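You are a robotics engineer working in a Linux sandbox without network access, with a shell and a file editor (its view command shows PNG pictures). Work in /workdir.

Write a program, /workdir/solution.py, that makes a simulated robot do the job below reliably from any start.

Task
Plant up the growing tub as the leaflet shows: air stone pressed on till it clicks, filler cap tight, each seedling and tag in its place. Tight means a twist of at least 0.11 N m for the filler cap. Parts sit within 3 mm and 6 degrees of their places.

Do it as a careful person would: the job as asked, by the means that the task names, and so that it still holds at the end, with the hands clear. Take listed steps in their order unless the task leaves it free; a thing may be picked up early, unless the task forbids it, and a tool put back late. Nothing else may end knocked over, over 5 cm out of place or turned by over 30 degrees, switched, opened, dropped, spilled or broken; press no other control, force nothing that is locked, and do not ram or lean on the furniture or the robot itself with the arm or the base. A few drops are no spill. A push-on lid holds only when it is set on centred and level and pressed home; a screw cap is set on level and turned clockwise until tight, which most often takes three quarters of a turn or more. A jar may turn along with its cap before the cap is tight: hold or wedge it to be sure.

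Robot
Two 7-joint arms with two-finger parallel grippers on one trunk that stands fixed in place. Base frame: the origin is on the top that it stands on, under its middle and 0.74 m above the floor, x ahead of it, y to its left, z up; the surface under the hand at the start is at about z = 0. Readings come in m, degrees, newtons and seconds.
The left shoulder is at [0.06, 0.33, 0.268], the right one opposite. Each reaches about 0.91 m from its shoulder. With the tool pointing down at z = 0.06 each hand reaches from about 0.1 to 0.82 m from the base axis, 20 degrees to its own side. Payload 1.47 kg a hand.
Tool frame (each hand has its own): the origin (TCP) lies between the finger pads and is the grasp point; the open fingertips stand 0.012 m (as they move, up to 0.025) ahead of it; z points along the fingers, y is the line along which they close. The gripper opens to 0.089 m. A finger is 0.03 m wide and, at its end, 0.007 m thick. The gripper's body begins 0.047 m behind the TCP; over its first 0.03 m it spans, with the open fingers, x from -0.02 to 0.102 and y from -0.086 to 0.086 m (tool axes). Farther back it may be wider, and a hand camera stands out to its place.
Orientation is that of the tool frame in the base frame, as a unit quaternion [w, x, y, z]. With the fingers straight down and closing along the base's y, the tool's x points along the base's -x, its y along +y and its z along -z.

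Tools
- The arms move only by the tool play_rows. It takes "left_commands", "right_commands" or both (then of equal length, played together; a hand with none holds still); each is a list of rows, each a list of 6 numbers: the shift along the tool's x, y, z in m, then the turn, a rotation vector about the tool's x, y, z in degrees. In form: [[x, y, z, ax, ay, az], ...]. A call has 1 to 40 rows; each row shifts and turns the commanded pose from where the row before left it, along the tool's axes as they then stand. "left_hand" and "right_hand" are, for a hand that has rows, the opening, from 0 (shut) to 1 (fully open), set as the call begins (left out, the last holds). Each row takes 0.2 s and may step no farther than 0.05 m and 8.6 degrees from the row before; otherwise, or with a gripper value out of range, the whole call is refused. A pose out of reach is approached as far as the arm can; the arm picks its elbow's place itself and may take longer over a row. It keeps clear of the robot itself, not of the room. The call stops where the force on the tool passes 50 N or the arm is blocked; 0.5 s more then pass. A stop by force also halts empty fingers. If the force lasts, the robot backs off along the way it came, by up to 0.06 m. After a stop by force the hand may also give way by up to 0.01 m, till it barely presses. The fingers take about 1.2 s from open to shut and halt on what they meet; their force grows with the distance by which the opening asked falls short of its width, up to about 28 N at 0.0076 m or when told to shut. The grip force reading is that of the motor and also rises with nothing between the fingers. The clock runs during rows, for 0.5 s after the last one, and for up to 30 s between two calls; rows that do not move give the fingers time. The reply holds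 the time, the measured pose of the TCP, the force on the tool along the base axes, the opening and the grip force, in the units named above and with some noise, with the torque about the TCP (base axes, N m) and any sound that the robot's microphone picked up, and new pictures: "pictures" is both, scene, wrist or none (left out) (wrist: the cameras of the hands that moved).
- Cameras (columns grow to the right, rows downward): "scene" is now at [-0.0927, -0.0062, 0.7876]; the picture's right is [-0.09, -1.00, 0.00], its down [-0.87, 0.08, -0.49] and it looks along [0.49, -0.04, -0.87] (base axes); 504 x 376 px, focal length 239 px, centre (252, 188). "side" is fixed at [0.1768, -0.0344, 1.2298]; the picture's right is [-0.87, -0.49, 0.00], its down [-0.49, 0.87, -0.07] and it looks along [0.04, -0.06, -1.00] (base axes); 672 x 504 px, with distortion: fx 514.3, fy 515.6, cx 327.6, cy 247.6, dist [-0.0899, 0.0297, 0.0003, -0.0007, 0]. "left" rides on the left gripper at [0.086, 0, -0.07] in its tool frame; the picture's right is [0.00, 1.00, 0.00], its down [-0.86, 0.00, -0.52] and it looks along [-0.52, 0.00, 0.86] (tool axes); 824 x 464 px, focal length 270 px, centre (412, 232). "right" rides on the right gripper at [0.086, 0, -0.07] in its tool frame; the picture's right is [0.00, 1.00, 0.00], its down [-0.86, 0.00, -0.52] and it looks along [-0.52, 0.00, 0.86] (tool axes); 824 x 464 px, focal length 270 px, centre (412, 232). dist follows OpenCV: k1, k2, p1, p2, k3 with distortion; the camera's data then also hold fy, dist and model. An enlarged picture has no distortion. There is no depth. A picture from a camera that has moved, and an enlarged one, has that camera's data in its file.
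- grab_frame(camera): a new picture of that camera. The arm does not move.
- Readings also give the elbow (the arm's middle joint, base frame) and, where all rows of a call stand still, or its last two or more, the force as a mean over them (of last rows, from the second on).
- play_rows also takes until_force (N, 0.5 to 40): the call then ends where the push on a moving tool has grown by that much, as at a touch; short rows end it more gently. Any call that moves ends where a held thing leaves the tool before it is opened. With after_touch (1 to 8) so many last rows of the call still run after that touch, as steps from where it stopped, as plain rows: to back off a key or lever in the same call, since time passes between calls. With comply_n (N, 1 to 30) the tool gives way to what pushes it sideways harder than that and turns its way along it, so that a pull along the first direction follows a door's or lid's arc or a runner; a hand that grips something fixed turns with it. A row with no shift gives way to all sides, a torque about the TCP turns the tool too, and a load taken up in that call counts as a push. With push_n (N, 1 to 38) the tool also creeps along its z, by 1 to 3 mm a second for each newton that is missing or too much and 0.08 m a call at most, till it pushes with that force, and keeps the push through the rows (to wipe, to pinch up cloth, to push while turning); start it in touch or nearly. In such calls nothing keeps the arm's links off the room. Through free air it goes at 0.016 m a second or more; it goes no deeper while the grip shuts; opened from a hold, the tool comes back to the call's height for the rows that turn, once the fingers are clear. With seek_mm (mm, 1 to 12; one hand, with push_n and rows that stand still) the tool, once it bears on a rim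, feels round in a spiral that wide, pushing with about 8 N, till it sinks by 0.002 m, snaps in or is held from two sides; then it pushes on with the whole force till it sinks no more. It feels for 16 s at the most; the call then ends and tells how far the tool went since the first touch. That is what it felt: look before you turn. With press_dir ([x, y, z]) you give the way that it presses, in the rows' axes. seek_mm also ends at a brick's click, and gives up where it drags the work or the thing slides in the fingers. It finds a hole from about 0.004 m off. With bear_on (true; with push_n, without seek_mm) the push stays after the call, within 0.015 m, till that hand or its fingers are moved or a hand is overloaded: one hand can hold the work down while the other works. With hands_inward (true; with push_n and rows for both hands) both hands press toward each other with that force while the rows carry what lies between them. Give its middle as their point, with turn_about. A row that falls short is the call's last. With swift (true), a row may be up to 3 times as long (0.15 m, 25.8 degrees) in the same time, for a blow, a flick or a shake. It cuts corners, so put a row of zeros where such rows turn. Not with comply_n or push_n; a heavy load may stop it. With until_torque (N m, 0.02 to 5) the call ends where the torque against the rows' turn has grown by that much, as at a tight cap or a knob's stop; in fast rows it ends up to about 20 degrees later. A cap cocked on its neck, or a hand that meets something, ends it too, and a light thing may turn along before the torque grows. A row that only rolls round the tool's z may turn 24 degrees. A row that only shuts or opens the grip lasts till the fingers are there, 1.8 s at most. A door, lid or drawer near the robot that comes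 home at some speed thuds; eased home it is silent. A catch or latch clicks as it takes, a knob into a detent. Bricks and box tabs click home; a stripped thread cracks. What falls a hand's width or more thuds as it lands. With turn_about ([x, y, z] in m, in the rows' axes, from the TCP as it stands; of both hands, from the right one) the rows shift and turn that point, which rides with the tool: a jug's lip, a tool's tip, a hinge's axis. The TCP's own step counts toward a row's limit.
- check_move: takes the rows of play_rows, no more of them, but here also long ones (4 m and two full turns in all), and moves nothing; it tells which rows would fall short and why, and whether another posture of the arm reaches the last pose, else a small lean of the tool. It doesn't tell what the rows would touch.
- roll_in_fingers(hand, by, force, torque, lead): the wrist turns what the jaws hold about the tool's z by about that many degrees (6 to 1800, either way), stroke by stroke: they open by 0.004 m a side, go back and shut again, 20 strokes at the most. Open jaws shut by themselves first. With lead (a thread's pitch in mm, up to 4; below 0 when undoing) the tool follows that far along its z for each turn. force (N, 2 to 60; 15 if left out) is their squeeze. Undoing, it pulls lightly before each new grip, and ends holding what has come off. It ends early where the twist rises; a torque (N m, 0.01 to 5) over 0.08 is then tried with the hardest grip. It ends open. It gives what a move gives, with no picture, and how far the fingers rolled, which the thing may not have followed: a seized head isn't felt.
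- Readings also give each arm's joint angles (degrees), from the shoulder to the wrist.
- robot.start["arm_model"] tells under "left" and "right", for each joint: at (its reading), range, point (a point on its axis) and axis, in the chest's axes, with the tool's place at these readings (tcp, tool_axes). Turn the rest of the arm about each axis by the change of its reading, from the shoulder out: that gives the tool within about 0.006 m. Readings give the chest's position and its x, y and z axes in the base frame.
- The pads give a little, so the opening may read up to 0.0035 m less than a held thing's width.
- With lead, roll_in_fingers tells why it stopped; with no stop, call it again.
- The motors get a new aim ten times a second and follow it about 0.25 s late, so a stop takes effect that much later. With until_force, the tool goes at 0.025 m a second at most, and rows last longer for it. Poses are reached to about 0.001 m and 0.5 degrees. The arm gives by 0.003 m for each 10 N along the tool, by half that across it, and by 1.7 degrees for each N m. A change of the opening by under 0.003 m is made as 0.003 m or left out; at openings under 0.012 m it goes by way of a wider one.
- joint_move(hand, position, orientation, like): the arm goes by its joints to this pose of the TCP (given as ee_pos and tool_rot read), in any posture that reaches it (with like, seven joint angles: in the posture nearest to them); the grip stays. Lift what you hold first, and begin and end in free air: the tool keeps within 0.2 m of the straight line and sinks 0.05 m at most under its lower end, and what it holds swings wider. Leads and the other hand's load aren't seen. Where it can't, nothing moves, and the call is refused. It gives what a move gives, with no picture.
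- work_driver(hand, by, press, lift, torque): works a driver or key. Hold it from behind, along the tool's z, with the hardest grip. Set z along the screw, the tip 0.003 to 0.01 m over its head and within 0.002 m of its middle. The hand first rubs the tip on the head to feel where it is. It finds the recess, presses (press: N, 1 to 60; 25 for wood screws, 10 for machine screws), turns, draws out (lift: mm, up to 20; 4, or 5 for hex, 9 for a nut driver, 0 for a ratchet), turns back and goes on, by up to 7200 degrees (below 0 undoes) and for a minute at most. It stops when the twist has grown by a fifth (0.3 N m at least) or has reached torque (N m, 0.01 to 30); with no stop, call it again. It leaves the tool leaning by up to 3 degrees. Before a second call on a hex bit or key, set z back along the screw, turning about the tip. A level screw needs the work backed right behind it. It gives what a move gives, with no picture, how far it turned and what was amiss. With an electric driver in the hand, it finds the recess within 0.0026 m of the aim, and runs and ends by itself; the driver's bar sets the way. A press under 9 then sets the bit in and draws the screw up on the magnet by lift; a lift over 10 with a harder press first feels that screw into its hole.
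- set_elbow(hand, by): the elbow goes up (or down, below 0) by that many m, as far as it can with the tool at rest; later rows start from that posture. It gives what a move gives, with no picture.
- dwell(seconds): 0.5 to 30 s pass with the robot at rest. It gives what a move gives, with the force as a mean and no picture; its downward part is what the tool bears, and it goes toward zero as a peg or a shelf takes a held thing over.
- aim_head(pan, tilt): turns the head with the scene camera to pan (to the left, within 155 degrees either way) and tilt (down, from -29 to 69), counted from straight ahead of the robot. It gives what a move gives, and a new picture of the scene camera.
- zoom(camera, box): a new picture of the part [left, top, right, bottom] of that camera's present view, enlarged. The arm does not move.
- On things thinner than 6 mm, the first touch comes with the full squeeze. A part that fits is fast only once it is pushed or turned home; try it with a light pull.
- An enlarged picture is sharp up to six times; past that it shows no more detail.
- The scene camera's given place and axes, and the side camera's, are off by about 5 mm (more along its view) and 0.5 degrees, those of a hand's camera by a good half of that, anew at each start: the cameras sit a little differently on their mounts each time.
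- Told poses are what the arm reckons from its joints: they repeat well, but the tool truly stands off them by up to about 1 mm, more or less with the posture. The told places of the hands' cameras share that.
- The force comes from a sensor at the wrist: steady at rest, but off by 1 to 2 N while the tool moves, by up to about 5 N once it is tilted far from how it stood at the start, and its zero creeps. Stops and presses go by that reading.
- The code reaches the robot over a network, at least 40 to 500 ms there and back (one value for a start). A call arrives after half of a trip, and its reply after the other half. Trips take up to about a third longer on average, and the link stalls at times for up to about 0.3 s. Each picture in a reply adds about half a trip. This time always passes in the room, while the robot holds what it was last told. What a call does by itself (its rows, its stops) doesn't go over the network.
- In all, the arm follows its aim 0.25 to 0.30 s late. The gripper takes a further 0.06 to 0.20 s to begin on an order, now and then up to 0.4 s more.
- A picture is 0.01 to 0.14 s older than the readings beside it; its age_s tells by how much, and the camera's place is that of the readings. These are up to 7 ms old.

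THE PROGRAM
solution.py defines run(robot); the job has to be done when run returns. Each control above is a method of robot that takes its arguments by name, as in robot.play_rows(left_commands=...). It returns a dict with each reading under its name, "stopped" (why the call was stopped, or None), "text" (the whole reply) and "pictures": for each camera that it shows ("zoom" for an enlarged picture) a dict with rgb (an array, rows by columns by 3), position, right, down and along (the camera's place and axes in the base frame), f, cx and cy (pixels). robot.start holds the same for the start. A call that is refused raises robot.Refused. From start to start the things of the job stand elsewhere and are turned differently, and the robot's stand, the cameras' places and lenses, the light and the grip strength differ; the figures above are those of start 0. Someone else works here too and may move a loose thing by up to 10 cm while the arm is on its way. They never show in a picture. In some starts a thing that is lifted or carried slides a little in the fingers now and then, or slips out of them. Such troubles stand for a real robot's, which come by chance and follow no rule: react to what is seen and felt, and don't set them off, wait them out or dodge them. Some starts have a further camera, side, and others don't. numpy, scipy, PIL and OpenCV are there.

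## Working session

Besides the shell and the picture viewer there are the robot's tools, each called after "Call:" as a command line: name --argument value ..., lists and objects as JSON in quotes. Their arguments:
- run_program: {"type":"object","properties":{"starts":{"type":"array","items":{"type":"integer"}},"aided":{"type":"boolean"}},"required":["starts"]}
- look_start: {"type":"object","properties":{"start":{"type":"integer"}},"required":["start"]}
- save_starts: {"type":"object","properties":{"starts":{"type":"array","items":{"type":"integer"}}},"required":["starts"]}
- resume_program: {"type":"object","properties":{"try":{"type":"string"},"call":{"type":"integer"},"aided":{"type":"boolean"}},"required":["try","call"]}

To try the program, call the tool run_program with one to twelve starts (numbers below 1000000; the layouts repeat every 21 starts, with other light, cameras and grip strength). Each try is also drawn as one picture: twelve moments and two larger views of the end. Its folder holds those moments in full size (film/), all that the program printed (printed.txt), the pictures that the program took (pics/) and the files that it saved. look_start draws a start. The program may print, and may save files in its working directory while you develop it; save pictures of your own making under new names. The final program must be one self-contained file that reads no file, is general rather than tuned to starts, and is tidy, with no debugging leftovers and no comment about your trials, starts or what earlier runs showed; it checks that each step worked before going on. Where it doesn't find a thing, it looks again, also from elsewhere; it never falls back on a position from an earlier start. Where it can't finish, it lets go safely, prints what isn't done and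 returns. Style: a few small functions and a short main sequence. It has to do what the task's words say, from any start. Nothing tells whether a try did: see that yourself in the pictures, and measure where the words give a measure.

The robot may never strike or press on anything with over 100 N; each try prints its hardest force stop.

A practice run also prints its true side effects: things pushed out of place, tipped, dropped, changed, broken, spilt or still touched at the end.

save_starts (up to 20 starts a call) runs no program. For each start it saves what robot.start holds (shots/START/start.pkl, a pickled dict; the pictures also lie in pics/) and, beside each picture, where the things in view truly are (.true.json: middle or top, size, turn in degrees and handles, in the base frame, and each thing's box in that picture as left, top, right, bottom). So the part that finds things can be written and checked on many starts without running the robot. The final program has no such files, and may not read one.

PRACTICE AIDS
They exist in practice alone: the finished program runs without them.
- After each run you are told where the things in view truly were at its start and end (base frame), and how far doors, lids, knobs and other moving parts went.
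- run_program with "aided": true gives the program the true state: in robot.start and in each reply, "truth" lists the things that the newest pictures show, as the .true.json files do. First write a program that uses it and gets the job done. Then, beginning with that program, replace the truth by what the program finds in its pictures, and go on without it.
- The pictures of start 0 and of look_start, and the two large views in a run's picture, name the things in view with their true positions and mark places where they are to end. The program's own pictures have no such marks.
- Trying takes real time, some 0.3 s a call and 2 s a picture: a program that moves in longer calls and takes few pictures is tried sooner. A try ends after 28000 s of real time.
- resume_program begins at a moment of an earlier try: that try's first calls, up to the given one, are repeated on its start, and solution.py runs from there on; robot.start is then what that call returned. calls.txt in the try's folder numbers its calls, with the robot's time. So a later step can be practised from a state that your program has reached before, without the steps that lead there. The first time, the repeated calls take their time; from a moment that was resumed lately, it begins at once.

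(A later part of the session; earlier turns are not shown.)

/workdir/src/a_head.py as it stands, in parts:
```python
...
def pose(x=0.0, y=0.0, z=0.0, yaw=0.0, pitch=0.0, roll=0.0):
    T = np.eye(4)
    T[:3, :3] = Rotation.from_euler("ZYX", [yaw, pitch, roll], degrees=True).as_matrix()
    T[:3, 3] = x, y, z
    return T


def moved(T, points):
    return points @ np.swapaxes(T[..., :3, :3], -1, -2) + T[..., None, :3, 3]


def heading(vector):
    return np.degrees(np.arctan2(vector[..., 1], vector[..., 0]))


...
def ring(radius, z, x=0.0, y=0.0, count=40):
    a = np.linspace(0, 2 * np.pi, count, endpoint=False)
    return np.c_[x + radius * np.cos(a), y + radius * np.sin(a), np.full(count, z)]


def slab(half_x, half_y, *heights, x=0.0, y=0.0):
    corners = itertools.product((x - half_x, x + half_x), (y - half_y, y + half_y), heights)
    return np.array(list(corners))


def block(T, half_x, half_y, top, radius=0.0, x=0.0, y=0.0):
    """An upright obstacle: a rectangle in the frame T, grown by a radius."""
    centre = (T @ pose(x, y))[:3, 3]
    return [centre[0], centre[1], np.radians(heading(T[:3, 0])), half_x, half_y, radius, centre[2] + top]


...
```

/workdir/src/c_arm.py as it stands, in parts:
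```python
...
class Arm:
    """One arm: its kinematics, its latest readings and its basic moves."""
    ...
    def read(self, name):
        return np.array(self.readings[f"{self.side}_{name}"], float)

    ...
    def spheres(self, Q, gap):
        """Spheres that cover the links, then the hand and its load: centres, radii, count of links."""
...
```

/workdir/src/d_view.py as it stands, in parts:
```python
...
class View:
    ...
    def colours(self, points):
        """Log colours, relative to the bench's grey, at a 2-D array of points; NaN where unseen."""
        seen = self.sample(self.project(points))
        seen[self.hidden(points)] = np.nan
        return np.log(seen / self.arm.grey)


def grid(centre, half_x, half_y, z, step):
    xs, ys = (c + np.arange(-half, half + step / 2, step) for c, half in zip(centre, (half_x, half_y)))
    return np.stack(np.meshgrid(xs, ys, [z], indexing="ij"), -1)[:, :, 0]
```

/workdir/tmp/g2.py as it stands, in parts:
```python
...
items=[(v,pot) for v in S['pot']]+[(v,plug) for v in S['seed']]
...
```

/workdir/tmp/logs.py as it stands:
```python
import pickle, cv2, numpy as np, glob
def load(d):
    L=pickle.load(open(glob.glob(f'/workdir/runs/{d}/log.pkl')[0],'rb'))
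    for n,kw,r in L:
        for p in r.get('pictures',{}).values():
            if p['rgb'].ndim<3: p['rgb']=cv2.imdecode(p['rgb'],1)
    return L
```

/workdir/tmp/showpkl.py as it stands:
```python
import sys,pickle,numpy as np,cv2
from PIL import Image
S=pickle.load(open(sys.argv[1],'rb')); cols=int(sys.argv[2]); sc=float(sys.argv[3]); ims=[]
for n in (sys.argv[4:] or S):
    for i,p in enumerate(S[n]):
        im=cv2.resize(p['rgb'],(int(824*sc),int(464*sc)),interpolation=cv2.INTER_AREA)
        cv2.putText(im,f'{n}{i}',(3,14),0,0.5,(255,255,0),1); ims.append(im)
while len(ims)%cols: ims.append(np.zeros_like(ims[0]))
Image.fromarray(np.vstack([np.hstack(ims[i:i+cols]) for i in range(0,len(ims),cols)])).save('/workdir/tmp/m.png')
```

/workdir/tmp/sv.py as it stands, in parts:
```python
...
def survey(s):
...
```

View /workdir/tmp/m.png

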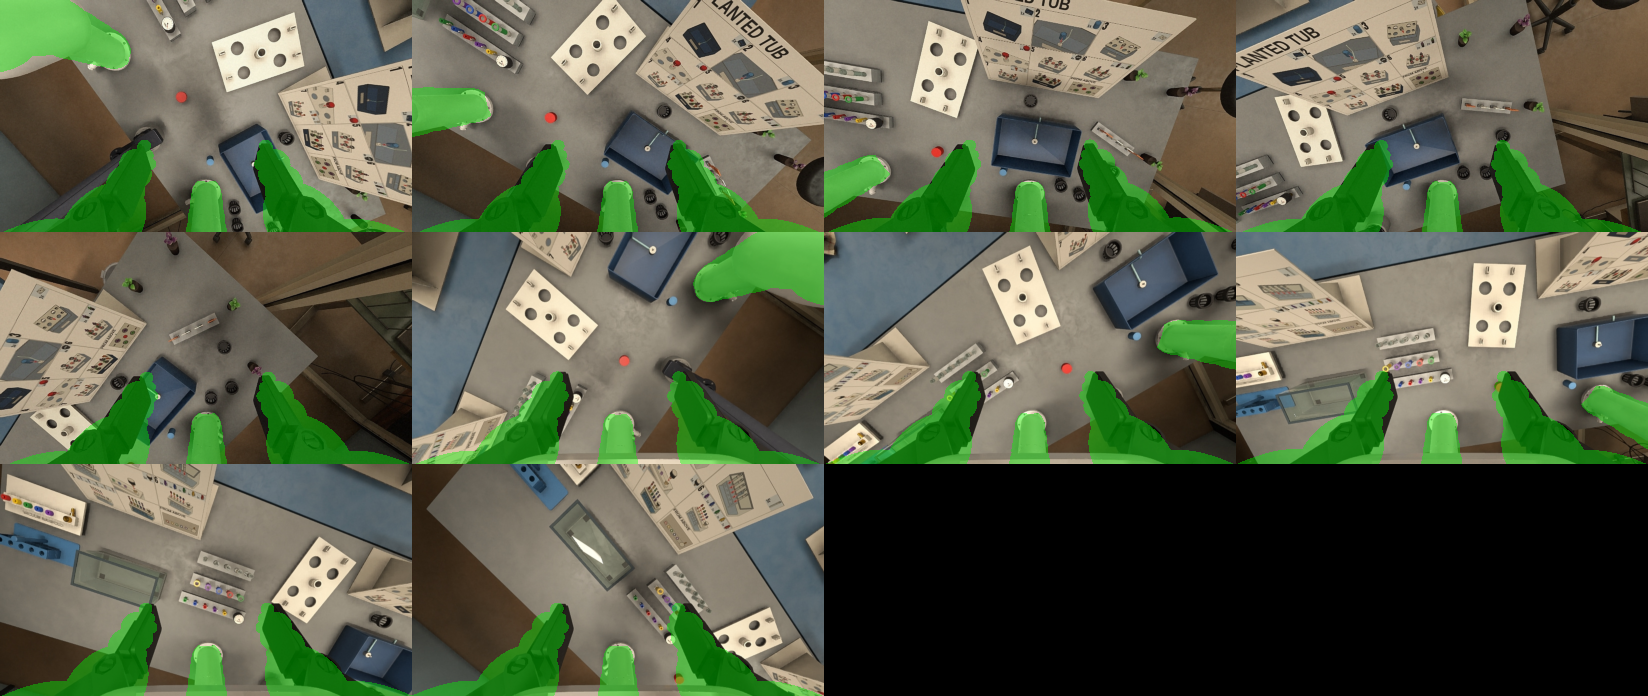

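```bash
cd /workdir; cat > tmp/sv2.py <<'EOF'
from sv import *
def mosaic(V,P):
    C=[]
    for v in V:
        c=v.colours(P); d=P-v.told[:3,3]; c[np.hypot(d[...,0],d[...,1])>-1.0*d[...,2]]=np.nan; C.append(c)
    return np.nanmedian(C,0)
ims=[]
for s in map(int,sys.argv[2:]):
    arms,V,tr=survey(s)
    for v in V: v.spheres[:,3]+=.003
    M=mosaic(V,grid((.32,-.05),.4,.85,float(sys.argv[1]),.002))
    ims.append((np.nan_to_num(np.exp(M))*140).clip(0,255).astype(np.uint8)[::-1,::-1])
Image.fromarray(np.vstack([np.hstack(ims[i:i+2]) for i in range(0,len(ims),2)])).save('/workdir/tmp/m.png')
EOF
cd tmp; time python sv2.py 0.02 19 4 5 17 9 3
```

```text
real	0m29.108s
user	0m21.725s
sys	0m7.191s
```

View /workdir/tmp/m.png

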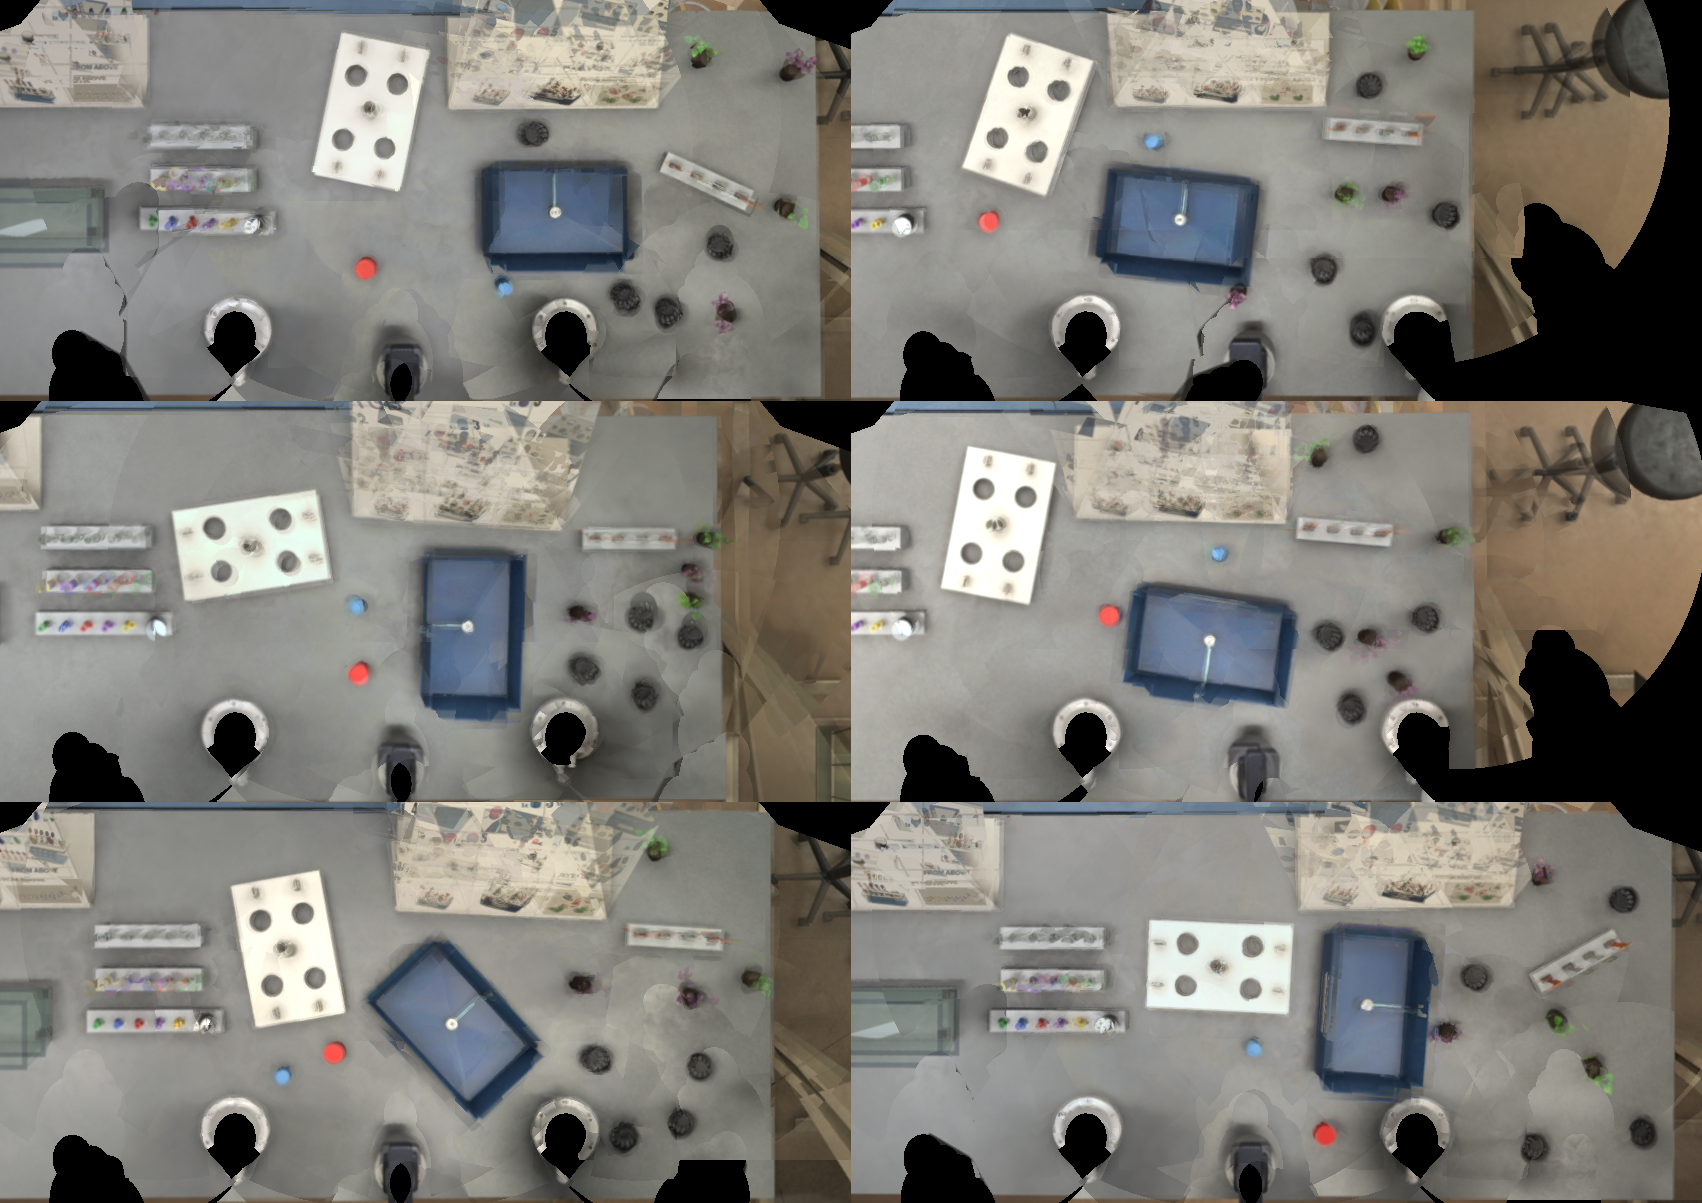

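```bash
cd /workdir/tmp; cat > sv3.py <<'EOF'
from sv import *
def mosaic(V,P):
    C=[]
    for v in V:
        c=v.colours(P); d=P-v.told[:3,3]; c[np.hypot(d[...,0],d[...,1])>-1.0*d[...,2]]=np.nan; C.append(c)
    return np.nanmedian(C,0)
Z={'filler cap':(.012,.01),'air stone':(.02,.007),'net pot':(.025,.018),'green basil seedling':(.066,.008),'purple basil seedling':(.066,.008),'growing tub':(.01,.06),'tub lid':(.014,.04),'experiment tag':(.065,.002),'control tag':(.065,.002)}
R={}; ims=[]
for s in range(21):
    arms,V,tr=survey(s)
    for t in tr:
        if t['name'] in Z:
            z,h=Z[t['name']]; M=mosaic(V,grid(t['centre'][:2],h,h,z,h/4)).reshape(-1,3); R.setdefault(t['name'],[]).append(np.nanmedian(np.c_[M.mean(1),M[:,0]-M[:,1],M[:,2]-M[:,1]],0))
    if s<12:
        for t in tr:
            if 'seedling' in t['name']: ims.append(mosaic(V,grid(t['centre'][:2],.04,.04,.066,.001)))
        c=np.mean([t['centre'][:2] for t in tr if 'tag' in t['name']],0)
        ims.append(cv2.resize(mosaic(V,grid(c,.1,.1,.065,.002)),(81,81)))
        ims.append(cv2.resize(mosaic(V,grid(c,.1,.1,.012,.002)),(81,81)))
for k,v in R.items(): print(k,'lum,r-g,b-g  min',np.nanmin(v,0).round(2),'med',np.nanmedian(v,0).round(2),'max',np.nanmax(v,0).round(2))
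ims=[(np.nan_to_num(np.exp(M))*140).clip(0,255).astype(np.uint8)[:80,:80] for M in ims]
Image.fromarray(cv2.resize(np.vstack([np.hstack(ims[i:i+12]) for i in range(0,72,12)]),None,fx=1.5,fy=1.5)).save('m.png')
EOF
python sv3.py
```

```text
growing tub lum,r-g,b-g  min [-0.29 -0.22  0.16] med [-0.17 -0.16  0.2 ] max [-0.07 -0.12  0.24]
tub lid lum,r-g,b-g  min [ 0.47 -0.09 -0.09] med [ 0.54  0.02 -0.07] max [0.61 0.04 0.01]
green basil seedling lum,r-g,b-g  min [-0.66 -0.44 -0.89] med [-0.41 -0.38 -0.79] max [-0.18 -0.31 -0.64]
control tag lum,r-g,b-g  min [-0.28 -0.03 -0.14] med [ 0.16  0.02 -0.08] max [ 0.37  0.06 -0.04]
net pot lum,r-g,b-g  min [-1.41 -0.   -0.08] med [-0.87  0.03 -0.05] max [-0.64  0.06 -0.03]
experiment tag lum,r-g,b-g  min [-0.85  0.07 -0.61] med [-0.16  0.39 -0.24] max [ 0.16  0.64 -0.1 ]
purple basil seedling lum,r-g,b-g  min [-0.62  0.26  0.08] med [-0.42  0.36  0.19] max [-0.22  0.43  0.27]
air stone lum,r-g,b-g  min [ 0.09 -0.36  0.21] med [ 0.18 -0.35  0.24] max [ 0.34 -0.32  0.25]
filler cap lum,r-g,b-g  min [-0.43  0.76 -0.14] med [-0.17  1.12 -0.1 ] max [-0.07  1.28 -0.06]
```

View /workdir/tmp/m.png

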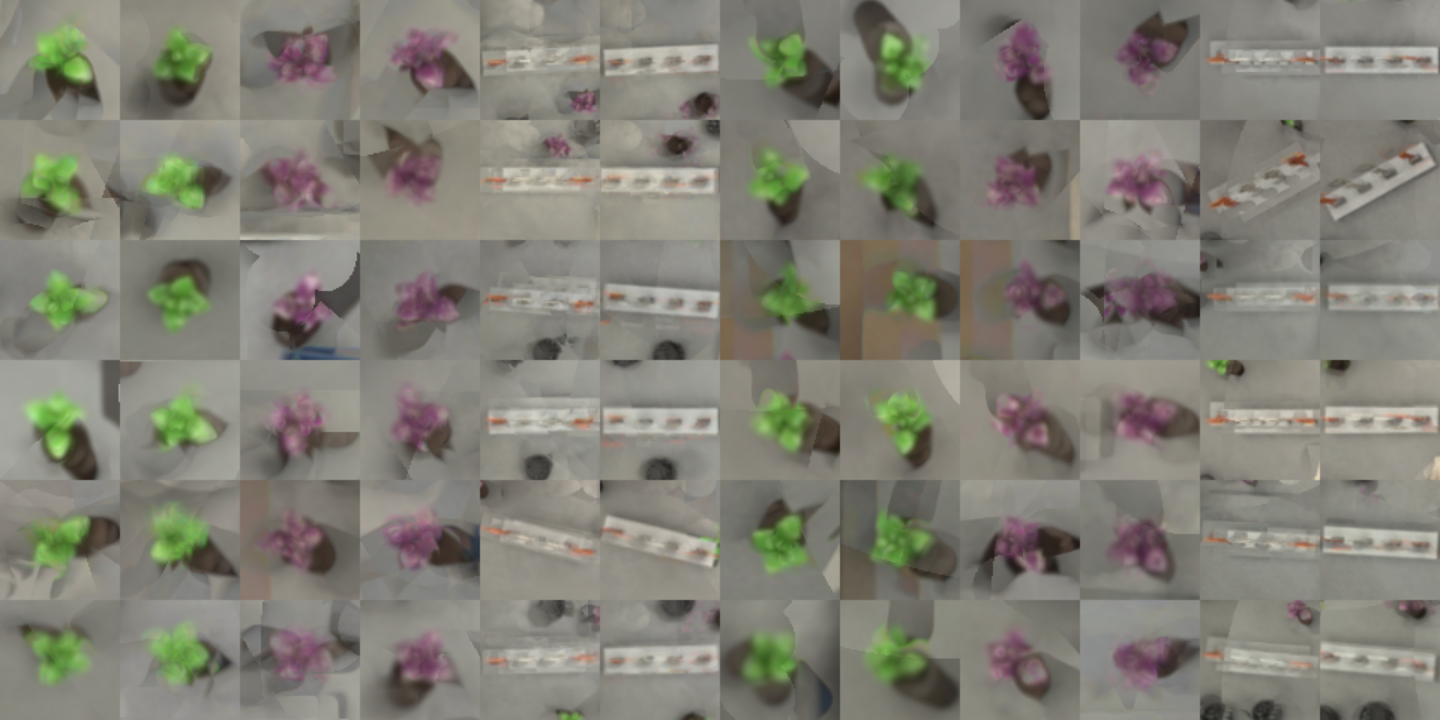

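```bash
cd /workdir; python tmp/showpkl.py runs/007_start0/shots.pkl 3 0.6 tag; python - <<'EOF'
import pickle
S=pickle.load(open('/workdir/runs/007_start0/shots.pkl','rb'))
print({k:len(v) for k,v in S.items()})
print({(t['name'],tuple(t['centre']),tuple(t['size'])) for k in S for v in S[k] for t in v['truth'] or [] if 'holder' in t['name']})
EOF
cat tmp/g2.py tmp/g3.py | head -50
```

```text
{'pot': 3, 'seed': 3, 'tag': 3, 'hand': 2, 'fing': 6, 'own': 6}
import sys; sys.path.insert(0,'tmp')
from fit0 import *
S=pickle.load(open('runs/007_start0/shots.pkl','rb'))
def pot(p): return [(place(np.vstack([ring(p['R1'],.036),ring(p['R1'],p['z1']),ring(p['R0'],0)]),p['PX'],p['PY'],0),'lum',-1)]
def plug(p): return [(place(np.vstack([ring(p['Q1'],p['q1']),ring(p['Q0'],0)]),p['QX'],p['QY'],0),'lum',-1)]
par=dict(R1=.025,z1=.027,R0=.018,PX=.322,PY=-.328,Q1=.0175,q1=.042,Q0=.014,QX=.314,QY=-.457)
items=[(v,pot) for v in S['pot']]+[(v,plug) for v in S['seed']]
par=bundle(items,par,['R1','PX','PY','QX','QY','rx','ry','rz'],reaches=(20,12,6))
par=bundle(items,par,['R1','PX','PY','QX','QY','rx','ry','rz','ra','rb','rc','R0','Q0','Q1','q1','z1'],reaches=(8,6,4,3),draw=.66)
print({k:round(float(v),5) for k,v in par.items()})
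m=np.array([par['r'+k] for k in 'xyzabc'])
def section(v,c,yaw,half,z0,z1,px,m):
    s,z=np.meshgrid(np.arange(-half,half,px),np.arange(z1,z0,-px))
    uv=project(v,place(np.dstack([s,0*s,z]),c[0],c[1],yaw),m).astype(np.float32)
    im=cv2.remap(v['rgb'],uv[...,0],uv[...,1],cv2.INTER_LINEAR)
    k=int(round(.01/px))
    im[::k,::4]=(255,0,0); im[::4,::k]=(255,0,0); return im
a=section(S['tag'][2],(.457,-.361),-88,.1,0,.09,.0002,m); b=section(S['tag'][0],(.457,-.361),-88,.1,0,.09,.0002,m)
o=ortho(S['pot'][0],(par['PX'],par['PY']),0,.036,(.03,.03),.000125,m); o[::40,::4]=(255,0,0); o[::4,::40]=(255,0,0)
o2=ortho(S['seed'][1],(par['QX'],par['QY']),0,par['q1'],(.03,.03),.000125,m); o2[::40,::4]=(255,0,0); o2[::4,::40]=(255,0,0)
ml=pickle.load(open('tmp/par_l.pkl','rb')); ml=np.array([ml['l'+k] for k in 'xyzabc'])
f=[section(v,v['p'],0,.1,.19,.34,.0005,ml) for v in S['fing']]
print([v['gap'] for v in S['fing']])
h=[section(v,v['p'],0,.2,.1,.6,.001,ml)[:450] for v in S['hand']]
W=lambda x:np.pad(x,((0,0),(0,1600-x.shape[1]),(0,0)))
Image.fromarray(np.vstack([W(np.hstack([a,o[:a.shape[0]]])),W(np.hstack([b,o2[:a.shape[0]]]))])).save('tmp/m2.png')
f=[section(v,v['p'],0,.1,.21,.31,.00025,ml) for v in (S['fing'][i] for i in (0,2,3,5))]
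Image.fromarray(np.clip(np.vstack([np.hstack(f[:2]),np.hstack(f[2:])])*1.7,0,255).astype(np.uint8)).save('tmp/m3.png')
import sys; sys.path.insert(0,'tmp')
from fit0 import *
def top(v,z,px=.004):
    x,y=np.meshgrid(np.arange(1.1,-.9,-px),np.arange(1.1,-1.2,-px),indexing='ij')
    X=np.dstack([x,y,0*x+z]); uv=project(v,X).astype(np.float32)
    im=cv2.remap(v['rgb'],uv[...,0],uv[...,1],cv2.INTER_LINEAR); im[(X-v['position'])@v['along']<0]=0
    im=np.clip(im*1.4,0,255).astype(np.uint8)
    im[::25,::3]=(255,0,0); im[::3,::25]=(255,0,0); im[275,:]=(255,255,0); im[:,275]=(255,255,0); return im
rows=[]
for z in (0,-.74):
    rows.append(np.hstack([top(pickle.load(open(f'shots/{s}/start.pkl','rb'))['pictures'][c],z) for s,c in((0,'scene'),(13,'scene'),(7,'scene'))]))
Image.fromarray(np.vstack(rows)).save('tmp/m.png')Traceback (most recent call last):
  File "<stdin>", line 4, in <module>
KeyError: 'truth'
```

View /workdir/tmp/m.png

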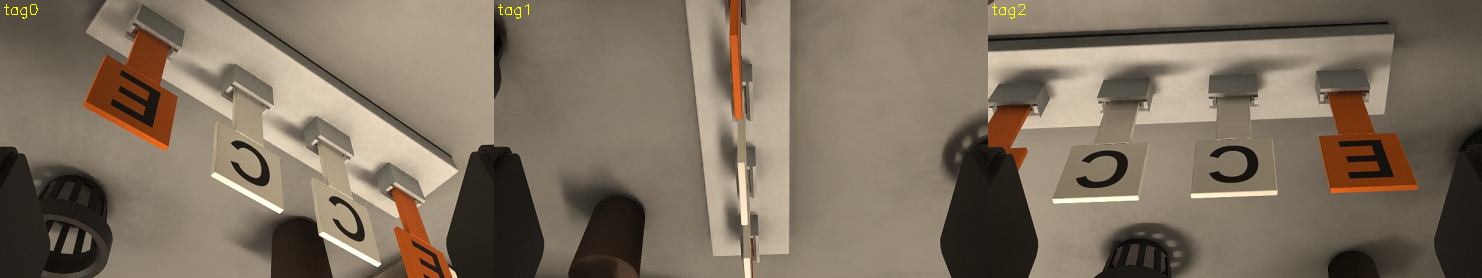

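```bash
cd /workdir; cat > src/d_view.py <<'EOF'


# ---------------------------------------------------------------- pictures

class View:
    """One picture of a hand camera, and how far away the robot itself blocks each pixel."""

    def __init__(self, arm, picture, spheres):
        self.arm, self.tool = arm, arm.tool
        self.told = pose(*picture["position"])
        self.told[:3, :3] = np.array([picture["right"], picture["down"], picture["along"]]).T
        self.focal, self.centre = picture["f"], np.array([picture["cx"], picture["cy"]]) - 0.5
        height, width = picture["rgb"].shape[:2]
        pixels = np.stack(np.meshgrid(np.arange(1.5, width, 4), np.arange(1.5, height, 4)), -1)
        rays = np.dstack([(pixels - self.centre) / self.focal, np.ones(pixels.shape[:2])])
        centres = moved(np.linalg.inv(self.camera()), spheres[:, :3])
        along = rays / np.linalg.norm(rays, axis=2, keepdims=True) @ centres.T
        pierced = ((centres ** 2).sum(1) - along ** 2 < (spheres[:, 3] + 0.002) ** 2) & (along > 0)
        cover = cv2.resize(np.where(pierced, along, 9).min(2), (width, height), interpolation=cv2.INTER_NEAREST)
        rgb = cv2.GaussianBlur(picture["rgb"].astype(np.float32), (0, 0), 0.8)
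        self.layers = np.dstack([np.log(rgb + 8), cover]).astype(np.float32)

    def camera(self, mount=None):
        return self.told @ pose(*(self.arm.mount if mount is None else mount))

    def project(self, points, mount=None):
        camera = self.camera(mount)
        local = (points - camera[:3, 3]) @ camera[:3, :3]
        return local[..., :2] / local[..., 2:].clip(1e-3) * self.focal + self.centre

    def colours(self, points, nudge=0.0):
        """Log colours, relative to the bench's grey, for a 2-D array of points; NaN where unseen."""
        u, v = np.moveaxis(self.project(points) + nudge, -1, 0).astype(np.float32)
        seen = cv2.remap(self.layers, u, v, cv2.INTER_LINEAR, borderValue=(np.nan,) * 4)
        open_view = seen[..., 3] > np.linalg.norm(points - self.told[:3, 3], axis=-1) - 0.04
        return np.where(open_view[..., None], seen[..., :3] - self.arm.grey, np.nan)


HUES = {
    "bright": lambda r, g, b: (r + g + b) / 3,
    "dark": lambda r, g, b: -(r + g + b) / 3,
    "blue": lambda r, g, b: b - r,
    "pale": lambda r, g, b: r + g - b,
    "red": lambda r, g, b: r - np.maximum(g, b),
    "green": lambda r, g, b: g - np.maximum(r, b),
    "purple": lambda r, g, b: np.minimum(r, b) - g,
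}


def hue(name, colours):
    return HUES[name](*np.moveaxis(colours, -1, 0))


def grid(centre, half_x, half_y, z, step=0.003):
    xs, ys = (c + np.arange(-half, half + step / 2, step) for c, half in zip(centre, (half_x, half_y)))
    return np.stack(np.meshgrid(xs, ys, [z], indexing="ij"), -1)[:, :, 0]


def mosaic(views, points):
    """The colours that the steeper views agree on."""
    layers = []
    for view in views:
        ray = points - view.told[:3, 3]
        steep = np.hypot(ray[..., 0], ray[..., 1]) < -1.2 * ray[..., 2]
        layers.append(np.where(steep[..., None], view.colours(points), np.nan))
    layers = np.sort(layers, axis=0)
    count = np.isfinite(layers).sum(0, keepdims=True)
    return sum(np.take_along_axis(layers, i.clip(0), 0)[0] for i in ((count - 1) // 2, count // 2)) / 2


def silhouette(points, eye, count):
    """Points spread along the outline of a convex body as seen from above, and their tangents."""
    flat = (points[:, :2] - eye[:2]) / (eye[2] - points[:, 2:])
    corners = points[cv2.convexHull(flat.astype(np.float32), returnPoints=False)[:, 0]]
    sides = np.roll(corners, -1, 0) - corners
    lengths = np.linalg.norm(sides, axis=1)
    way = (np.arange(count) + 0.5) / count * lengths.sum()
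    side = np.searchsorted(np.cumsum(lengths), way)
    tangents = sides[side] / lengths[side, None]
    return corners[side] + tangents * (way - (np.cumsum(lengths) - lengths)[side])[:, None], tangents


def candidates(kind, colours, points):
    """Poses at which the kind's outline shows in a mosaic, best first, with their scores."""
    step = points[1, 0, 0] - points[0, 0, 0]
    name, _, contrast, width, shapes = kind.mark
    image = np.pad(hue(name, colours).astype(np.float32) / contrast, 90, constant_values=np.nan)
    rows, columns = points.shape[:2]

    def shifted(offset):
        i, j = np.rint(offset / step).astype(int) + 90
        return image[i:i + rows, j:j + columns]

    best, best_yaw = np.full((rows, columns), -1.0), np.zeros((rows, columns))
    for yaw in kind.yaws:
        total, seen, count = np.zeros((rows, columns), np.float32), np.zeros((rows, columns), np.float32), 0
        for shape, sign, samples in shapes:
            places, tangents = silhouette(moved(pose(yaw=yaw), shape), np.array([0, 0, 99]), samples)
            for place, outward in zip(places[:, :2], sign * width * tangents[:, 1::-1] * [1, -1]):
                step_up = np.clip(shifted(place - outward) - shifted(place + outward), -1, 1)
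                known = np.isfinite(step_up)
                total += np.where(known, step_up, 0)
                seen += known
                count += 1
        score = total / np.maximum(seen, 0.7 * count)
        best_yaw[score > best] = yaw
        best = np.maximum(best, score)
    best = cv2.GaussianBlur(best, (0, 0), 0.7)
    peaks = np.argwhere((best >= cv2.dilate(best, np.ones((11, 11)))) & (best > 0.25))
    found = [(best[i, j], pose(*points[i, j, :2], 0, best_yaw[i, j])) for i, j in peaks]
    return sorted(found, key=lambda entry: -entry[0])


def edges(view, body, name, reach):
    """Find the edges near a body's outline: outline points, pixels found, normals, pixel size."""
    points, tangents = silhouette(body, view.camera()[:3, 3], 120)
    pixel = np.linalg.norm(points - view.told[:3, 3], axis=1).min() / view.focal
    pixels = view.project(points)
    normals = (view.project(points + 1e-4 * tangents) - pixels)[:, ::-1] * [-1, 1]
    normals /= np.linalg.norm(normals, axis=1, keepdims=True) + 1e-12
    span = np.clip(np.ceil(reach / pixel), 2, 60)
    offsets = np.arange(-span - 1.5, span + 1.6, 0.5)
    colours = view.colours(points[:, None], offsets[:, None] * normals[:, None])
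    if name is None:
        slope = np.linalg.norm(colours[:, :-6] - colours[:, 6:], axis=2)
    else:
        slope = hue(name, colours[:, :-6]) - hue(name, colours[:, 6:])
    seen = np.isfinite(slope).all(1)
    slope = slope[seen]
    peak = (slope * (1 - 0.3 * (offsets[3:-3] / span) ** 2)).argmax(1).clip(1, len(offsets) - 8)
    before, at, after = (slope[np.arange(len(slope)), peak + i] for i in (-1, 0, 1))
    shift = offsets[peak + 3] + 0.25 * np.clip((after - before) / np.maximum(2 * at - before - after, 1e-6), -2, 2)
    shift[at < 0.04] = 99
    return points[seen], pixels[seen] + shift[:, None] * normals[seen], normals[seen], pixel


def fit(views, outlines, T, spread, reach=0.008, calibrate=None):
    """Adjust a pose, within its spread, until the outlines lie on the pictures' edges.

    Returns the pose and the share of the outlines that was found.
    With calibrate, the mount of that arm's camera is adjusted as well.
    """
    scale = np.r_[spread, [0.003] * 3 + [0.4] * 3 if calibrate else [0] * 6]
    free, first, x = scale > 0, T, np.zeros(12)
    for reach in reach * np.array([1, 0.6, 0.3, 0.15, 0.1]):
        found = [(view, *edges(view, moved(T, body), name, reach)) for view in views for body, name in outlines]
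        found = [(view, moved(np.linalg.inv(T), points), pixels, normals, max(1, 0.0003 / pixel, reach / pixel / 4))
                 for view, points, pixels, normals, pixel in found]

        def misfit(values):
            x[free] = values * scale[free]
            return np.concatenate([((view.project(moved(first @ pose(*x[:6]), points), x[6:] if calibrate else None)
                                     - pixels) * normals).sum(1) / unit
                                   for view, points, pixels, normals, unit in found])

        def cost(values):
            error = misfit(values)
            return np.r_[np.sign(error) * np.sqrt(np.log1p(error ** 2)), values]

        error = misfit(least_squares(cost, x[free] / scale[free], max_nfev=12).x)
        T = first @ pose(*x[:6])
        if calibrate:
            calibrate.mount = x[6:].copy()
    return T, (np.abs(error) < 1.5).sum() / max(len(error), 30)
EOF
cat > src/b_kinds.py <<'EOF'


# ---------------------------------------------------------------- the parts

@dataclass(eq=False)
class Kind:
    """What is known of a part, in its own frame (origin under its middle).

    mark: how to spot it from above: hue, height, contrast, edge width and (shape, sign, samples).
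    outlines: convex bodies, each with the hue in which it stands out.
    solids: the arguments of block() that cover it.
    """
    name: str
    mark: tuple
    outlines: list
    solids: list
    round: bool = True
    width: float = 0.0
    grip_height: float = 0.0

    @property
    def yaws(self):
        return [0] if self.round else range(-105, -74, 3) if self.name == "leaflet" else range(0, 180, 4)


def turned(*profile):
    return np.vstack([ring(radius, z) for radius, z in profile])


def disc(radius):
    return [(ring(radius, 0), 1, 24)]


CORNERS = list(itertools.product((1, -1), (1, -1)))
HOLES = [(0.066 * i, 0.043 * j) for i, j in CORNERS]
TUB = Kind("tub", ("blue", 0.07, 0.25, 0.015, [(slab(0.147, 0.092, 0), 1, 36)]),
           [(slab(0.145, 0.09, 0, 0.085), "blue"), (turned((0.0112, 0.006), (0.0112, 0.018)), "pale")],
           [(0.145, 0.003, 0.085, 0, 0, y) for y in (-0.087, 0.087)]
           + [(0.003, 0.09, 0.085, 0, x, 0) for x in (-0.142, 0.142)], False)
LID = Kind("lid", ("bright", 0.015, 0.3, 0.007, [(slab(0.145, 0.09, 0), 1, 28)]
                   + [(ring(0.0223, 0, x, y), -1, 4) for x, y in HOLES]),
           [(slab(0.145, 0.09, 0.0135), "bright")] + [(ring(0.0223, 0.0135, x, y), "dark") for x, y in HOLES],
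           [(0.145, 0.09, 0.005), (0, 0, 0.04, 0.016)], False, 0.032, 0.02)
LEAFLET = Kind("leaflet", ("bright", 0.015, 0.2, 0.009, [(slab(0.21, 0.025, 0, y=0.02), 1, 36)]),
               [(np.vstack([slab(0.21, 0, 0.004), slab(0.21, 0, 0.265, y=0.1)]), None)],
               [(0.215, 0.095 - y / 2, z, 0, 0, 0.095 + y / 2) for y, z in
                ((0, 0.05), (0.018, 0.1), (0.036, 0.15), (0.054, 0.2), (0.072, 0.27))], False)
HOLDER = Kind("tag holder", ("bright", 0.015, 0.2, 0.006, [(slab(0.096, 0.02, 0), 1, 32)]),
              [(slab(0.096, 0.02, 0.012), "bright")], [(0.096, 0.02, 0.026)], False)
STONE = Kind("air stone", ("blue", 0.015, 0.4, 0.007, disc(0.0155)), [(turned((0.0145, 0), (0.0145, 0.028)), "blue")],
             [(0, 0, 0.03, 0.015)], True, 0.0285, 0.012)
CAP = Kind("filler cap", ("red", 0.015, 0.6, 0.006, disc(0.02)), [(turned((0.0197, 0), (0.0197, 0.018)), "red")],
           [(0, 0, 0.018, 0.02)], True, 0.0396, 0.005)
POT = Kind("net pot", ("dark", 0.015, 0.6, 0.007, disc(0.026)),
           [(turned((0.0185, 0), (0.026, 0.026), (0.026, 0.036)), "dark")], [(0, 0, 0.036, 0.026)], True, 0.049, 0.027)
GREEN, PURPLE = (Kind(f"{colour} seedling", (colour, 0.07, 0.17, 0.011, disc(0.018)),
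                      [(turned((0.0145, 0), (0.0175, 0.042)), "dark")], [(0, 0, 0.078, 0.019)], True, 0.0336, 0.03)
                 for colour in ("green", "purple"))
EOF
cat > tmp/sv.py <<'EOF'
import sys,types,glob,warnings,time; sys.path.insert(0,'/workdir/tmp')
from logs import *; from truths import truth; from PIL import Image
for f in ('a_head','b_kinds','c_arm','d_view'): exec(open(f'/workdir/src/{f}.py').read())
def robot_spheres(arms,own):
    out=[]
    for a in arms:
        c,r,n=a.spheres(a.read('joint angles')[None],a.read('finger_gap')); s=np.c_[c[0],r]
        if a is own: s=s[n:-4]
        out+=[s,[[*a.foot[:2,3],z,0.05] for z in (0.03,0.08,0.13,0.18,0.23)]]
    return np.vstack(out)
def survey(s):
    L=load(sorted(glob.glob(f'/workdir/runs/01[12]_start{s}'))[-1].split('/')[-1]); st=L[0][2]; rd=dict(st)
    arms=[Arm(types.SimpleNamespace(start=st),h,rd) for h in('left','right')]; V=[]
    for a in arms: a.grey=np.zeros(3)
    for n,kw,r in L:
        rd.update(r)
        for a in arms:
            if a.side in r.get('pictures',{}): V.append(View(a,r['pictures'][a.side],robot_spheres(arms,a)))
    for a in arms:
        c=np.concatenate([v.colours(grid((.25,a.foot[1,3]*.3),.2,.33,0,.01)).reshape(-1,3) for v in V if v.arm is a]); a.grey=np.nanmedian(c,0)
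    tr={}
    for n,kw,r in L:
        for t in r.get('truth',[]): tr[(t['name'],tuple(np.round(t['centre'],2)))]=t
    return arms,V,list(tr.values())
END=[-.55,-.85,-.55,-.85,-.45,-.65,-.45,-.85,-.65,-.75,-.55,-.85,-.85,-.55,-.75,-.55,-.55,-.45,-.45,-.85,-.45]
NAMES={'tub':'growing tub','lid':'tub lid','green seedling':'green basil seedling','purple seedling':'purple basil seedling'}
def draw(views,items,fn='/workdir/tmp/m.png',sc=.5,cols=4):
    ims=[]
    for v in views:
        im=(np.exp(v.layers[...,:3])-8).clip(0,255).astype(np.uint8); im[v.layers[...,3]<9]//=2; im=np.ascontiguousarray(im)
        for outl,T in items:
            for body,name in outl:
                P,_=silhouette(moved(T,body),v.camera()[:3,3],200); uv=v.project(P)
                for q in uv[np.abs(uv).max(1)<3000]: cv2.circle(im,(int(round(q[0])),int(round(q[1]))),1,(0,255,0),-1)
        ims.append(cv2.resize(im,None,fx=sc,fy=sc,interpolation=cv2.INTER_AREA))
    while len(ims)%cols: ims.append(ims[0]*0)
    Image.fromarray(np.vstack([np.hstack(ims[i:i+cols]) for i in range(0,len(ims),cols)])).save(fn)
EOF
cat > tmp/sv4.py <<'EOF'
from sv import *
for s in map(int,sys.argv[1:]):
    t0=time.time(); arms,V,tr=survey(s); e=END[s]
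    P={z:grid((.32,e+.58),.39,.6,z) for z in (.015,.07)}; M={z:mosaic(V,P[z]) for z in P}; out=f'{s:2d}'
    for k in (TUB,LID,HOLDER,LEAFLET,STONE,CAP,GREEN,PURPLE,POT):
        C=candidates(k,M[k.mark[1]],P[k.mark[1]])
        X=[np.array(t['centre'][:2]) for t in tr if t['name']==NAMES.get(k.name,k.name)]
        if k is HOLDER: X=[np.mean([t['centre'][:2] for t in tr if t['name'].endswith(' tag')],0)]
        if k is LEAFLET: out+=f' | leaf '+str([(round(float(sc),2),round(float(T[0,3]),3),round(float(T[1,3]-e),3),int(heading(T[:3,0]))) for sc,T in C[:2]]); continue
        d=lambda T:min(np.linalg.norm(T[:2,3]-x) for x in X)
        good=[max([(sc,d(T)) for sc,T in C if np.linalg.norm(T[:2,3]-x)<.02] or [(0,0)]) for x in X]
        if k is POT:
            lid=[t for t in tr if t['name']=='tub lid'][0]; C=[c for c in C if np.linalg.norm(c[1][:2,3]-lid['centre'][:2])>.1]
        bad=max([sc for sc,T in C if d(T)>.03] or [0])
        out+=f' | {k.name[:5]} {min(g[0] for g in good):.2f}/{bad:.2f} {1000*max(g[1] for g in good):2.0f}'
    print(out,round(time.time()-t0,1),flush=True)
EOF
cd tmp; python sv4.py 0 1 2 3 4 5 6 7 8 9 10 > a.txt & cd /workdir/tmp; python sv4.py 11 12 13 14 15 16 17 18 19 20 > b.txt; wait; cat a.txt b.txt
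```

```text
 0 | tub 1.00/0.60 11 | lid 1.00/0.52  5 | tag h 0.88/0.68  1 | leaf [(0.69, 0.428, 0.298, -87), (0.66, 0.44, 0.082, -87)] | air s 0.99/0.83  5 | fille 0.97/0.37  4 | green 1.00/0.86  5 | purpl 0.94/0.71  8 | net p 0.76/0.77  5 2.6
 1 | tub 1.00/0.54  9 | lid 0.99/0.49  4 | tag h 0.90/0.68  2 | leaf [(0.62, 0.434, 0.082, -89), (0.61, 0.434, 0.325, -89)] | air s 0.99/0.71  5 | fille 0.97/0.40  6 | green 1.00/0.92  6 | purpl 0.97/0.71  8 | net p 0.81/0.74  9 2.1
 2 | tub 1.00/0.55  5 | lid 0.99/0.50  1 | tag h 0.92/0.69  4 | leaf [(0.6, 0.434, 0.088, -89), (0.55, 0.266, 1.042, -84)] | air s 0.98/0.67  1 | fille 0.99/0.34  2 | green 1.00/0.78  5 | purpl 0.90/0.61  6 | net p 0.80/0.72  9 2.2
 3 | tub 0.99/0.63 15 | lid 0.99/0.48  1 | tag h 0.81/0.64  3 | leaf [(0.49, 0.092, 0.7, -84), (0.49, 0.647, 1.003, -89)] | air s 0.98/0.74  2 | fille 0.99/0.34  4 | green 1.00/0.93  5 | purpl 0.91/0.60  3 | net p 0.70/0.82 11 2.1
 4 | tub 1.00/0.53  7 | lid 0.99/0.49  1 | tag h 0.91/0.69  1 | leaf [(0.66, 0.431, 0.088, -92), (0.59, 0.428, 0.055, -92)] | air s 0.98/0.59  1 | fille 0.97/0.40  2 | green 1.00/0.78  4 | purpl 0.94/0.71 11 | net p 0.75/0.73  7 2.0
 5 | tub 1.00/0.64  6 | lid 0.99/0.53  4 | tag h 0.91/0.74  8 | leaf [(0.56, 0.434, 0.346, -92), (0.54, 0.434, 0.373, -92)] | air s 0.98/0.79  4 | fille 0.98/0.34  3 | green 1.00/0.78 13 | purpl 0.97/0.65  4 | net p 0.73/0.71  8 2.1
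 6 | tub 1.00/0.55  9 | lid 0.99/0.43  2 | tag h 0.90/0.67  4 | leaf [(0.63, 0.434, 0.094, -89), (0.57, 0.476, 0.415, -92)] | air s 0.91/0.86  4 | fille 0.99/0.30  4 | green 1.00/0.80  3 | purpl 0.89/0.67  9 | net p 0.72/0.71 11 2.0
 7 | tub 0.98/0.56  8 | lid 1.00/0.42  3 | tag h 0.93/0.67  2 | leaf [(0.64, 0.431, 0.094, -89), (0.58, 0.095, 0.55, -89)] | air s 0.96/0.72  6 | fille 0.99/0.31  4 | green 1.00/0.80  8 | purpl 0.97/0.68  1 | net p 0.82/0.71  7 2.2
 8 | tub 1.00/0.60  8 | lid 0.99/0.44  3 | tag h 0.86/0.69  2 | leaf [(0.61, 0.428, 0.079, -105), (0.58, 0.443, 0.13, -105)] | air s 0.97/0.75  4 | fille 0.98/0.35  1 | green 1.00/0.86  2 | purpl 0.91/0.71  4 | net p 0.77/0.80  8 2.2
 9 | tub 1.00/0.56  5 | lid 0.99/0.46  1 | tag h 0.92/0.65  4 | leaf [(0.67, 0.425, 0.094, -92), (0.56, 0.425, 0.046, -92)] | air s 0.97/0.78  1 | fille 0.99/0.37  2 | green 1.00/0.91  4 | purpl 0.91/0.62  4 | net p 0.75/0.84  6 2.3
10 | tub 1.00/0.63  8 | lid 0.99/0.50  6 | tag h 0.94/0.67  4 | leaf [(0.62, 0.437, 0.082, -87), (0.53, 0.437, 0.109, -87)] | air s 0.96/0.79  3 | fille 1.00/0.33  4 | green 1.00/0.87  5 | purpl 0.92/0.69 11 | net p 0.75/0.70 10 2.1
11 | tub 0.99/0.52 11 | lid 1.00/0.44  1 | tag h 0.90/0.68  5 | leaf [(0.62, 0.401, 0.091, -96), (0.53, 0.392, 0.052, -99)] | air s 0.98/0.72  4 | fille 0.98/0.34  4 | green 1.00/0.88  8 | purpl 0.91/0.60  6 | net p 0.78/0.73 15 2.4
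12 | tub 0.99/0.57 10 | lid 0.99/0.44  0 | tag h 0.89/0.68  4 | leaf [(0.63, 0.404, 0.079, -84), (0.56, 0.398, 0.139, -81)] | air s 0.99/0.71  1 | fille 0.96/0.36  2 | green 1.00/0.93  3 | purpl 0.92/0.69  7 | net p 0.76/0.72  8 2.1
13 | tub 1.00/0.56  6 | lid 0.99/0.44  3 | tag h 0.84/0.70  2 | leaf [(0.55, 0.509, 0.214, -89), (0.54, 0.509, 0.31, -89)] | air s 0.99/0.73  2 | fille 0.97/0.39  2 | green 1.00/0.82  6 | purpl 0.95/0.69  7 | net p 0.83/0.85  7 2.2
14 | tub 1.00/0.60  9 | lid 0.99/0.43  4 | tag h 0.89/0.67  4 | leaf [(0.62, 0.446, 0.085, -89), (0.55, 0.221, 1.105, -99)] | air s 0.99/0.71  4 | fille 0.99/0.33  5 | green 1.00/0.87  5 | purpl 0.90/0.66  6 | net p 0.81/0.74 10 2.1
15 | tub 1.00/0.59  9 | lid 0.98/0.42  3 | tag h 0.94/0.69  3 | leaf [(0.57, 0.467, 0.103, -78), (0.54, 0.263, 1.081, -89)] | air s 0.97/0.69  1 | fille 0.88/0.37  4 | green 0.98/0.80  5 | purpl 0.95/0.74  2 | net p 0.81/0.79 10 2.1
16 | tub 1.00/0.65  9 | lid 1.00/0.48  4 | tag h 0.96/0.70  3 | leaf [(0.5, 0.053, 0.577, -89), (0.49, 0.053, 0.55, -92)] | air s 0.99/0.82  2 | fille 1.00/0.37  4 | green 1.00/0.89  2 | purpl 0.90/0.69  5 | net p 0.76/0.81  5 2.2
17 | tub 1.00/0.58  4 | lid 0.99/0.48  4 | tag h 0.93/0.70  2 | leaf [(0.57, 0.65, 0.991, -89), (0.55, 0.65, 1.036, -89)] | air s 0.99/0.74  4 | fille 0.98/0.37  5 | green 1.00/0.84  6 | purpl 0.96/0.72  4 | net p 0.82/0.80 12 2.1
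18 | tub 1.00/0.56  9 | lid 1.00/0.45  1 | tag h 0.92/0.69  1 | leaf [(0.61, 0.428, 0.055, -87), (0.6, 0.419, 0.22, -87)] | air s 0.97/0.75  3 | fille 0.99/0.40  4 | green 0.99/0.83  3 | purpl 0.97/0.70  6 | net p 0.84/0.71  9 2.1
19 | tub 1.00/0.54 14 | lid 0.99/0.59  6 | tag h 0.93/0.79  3 | leaf [(0.69, 0.146, 0.43, -84), (0.68, 0.146, 0.499, -87)] | air s 0.95/0.71  6 | fille 0.98/0.37  6 | green 1.00/0.92  8 | purpl 0.98/0.65 10 | net p 0.84/0.76  5 2.1
20 | tub 1.00/0.60  6 | lid 0.98/0.51  2 | tag h 0.84/0.67  6 | leaf [(0.58, 0.452, 0.094, -87), (0.57, 0.377, 1.045, -105)] | air s 0.95/0.71  1 | fille 0.98/0.28  5 | green 1.00/0.79  7 | purpl 0.87/0.75  7 | net p 0.87/0.72  5 2.1
```

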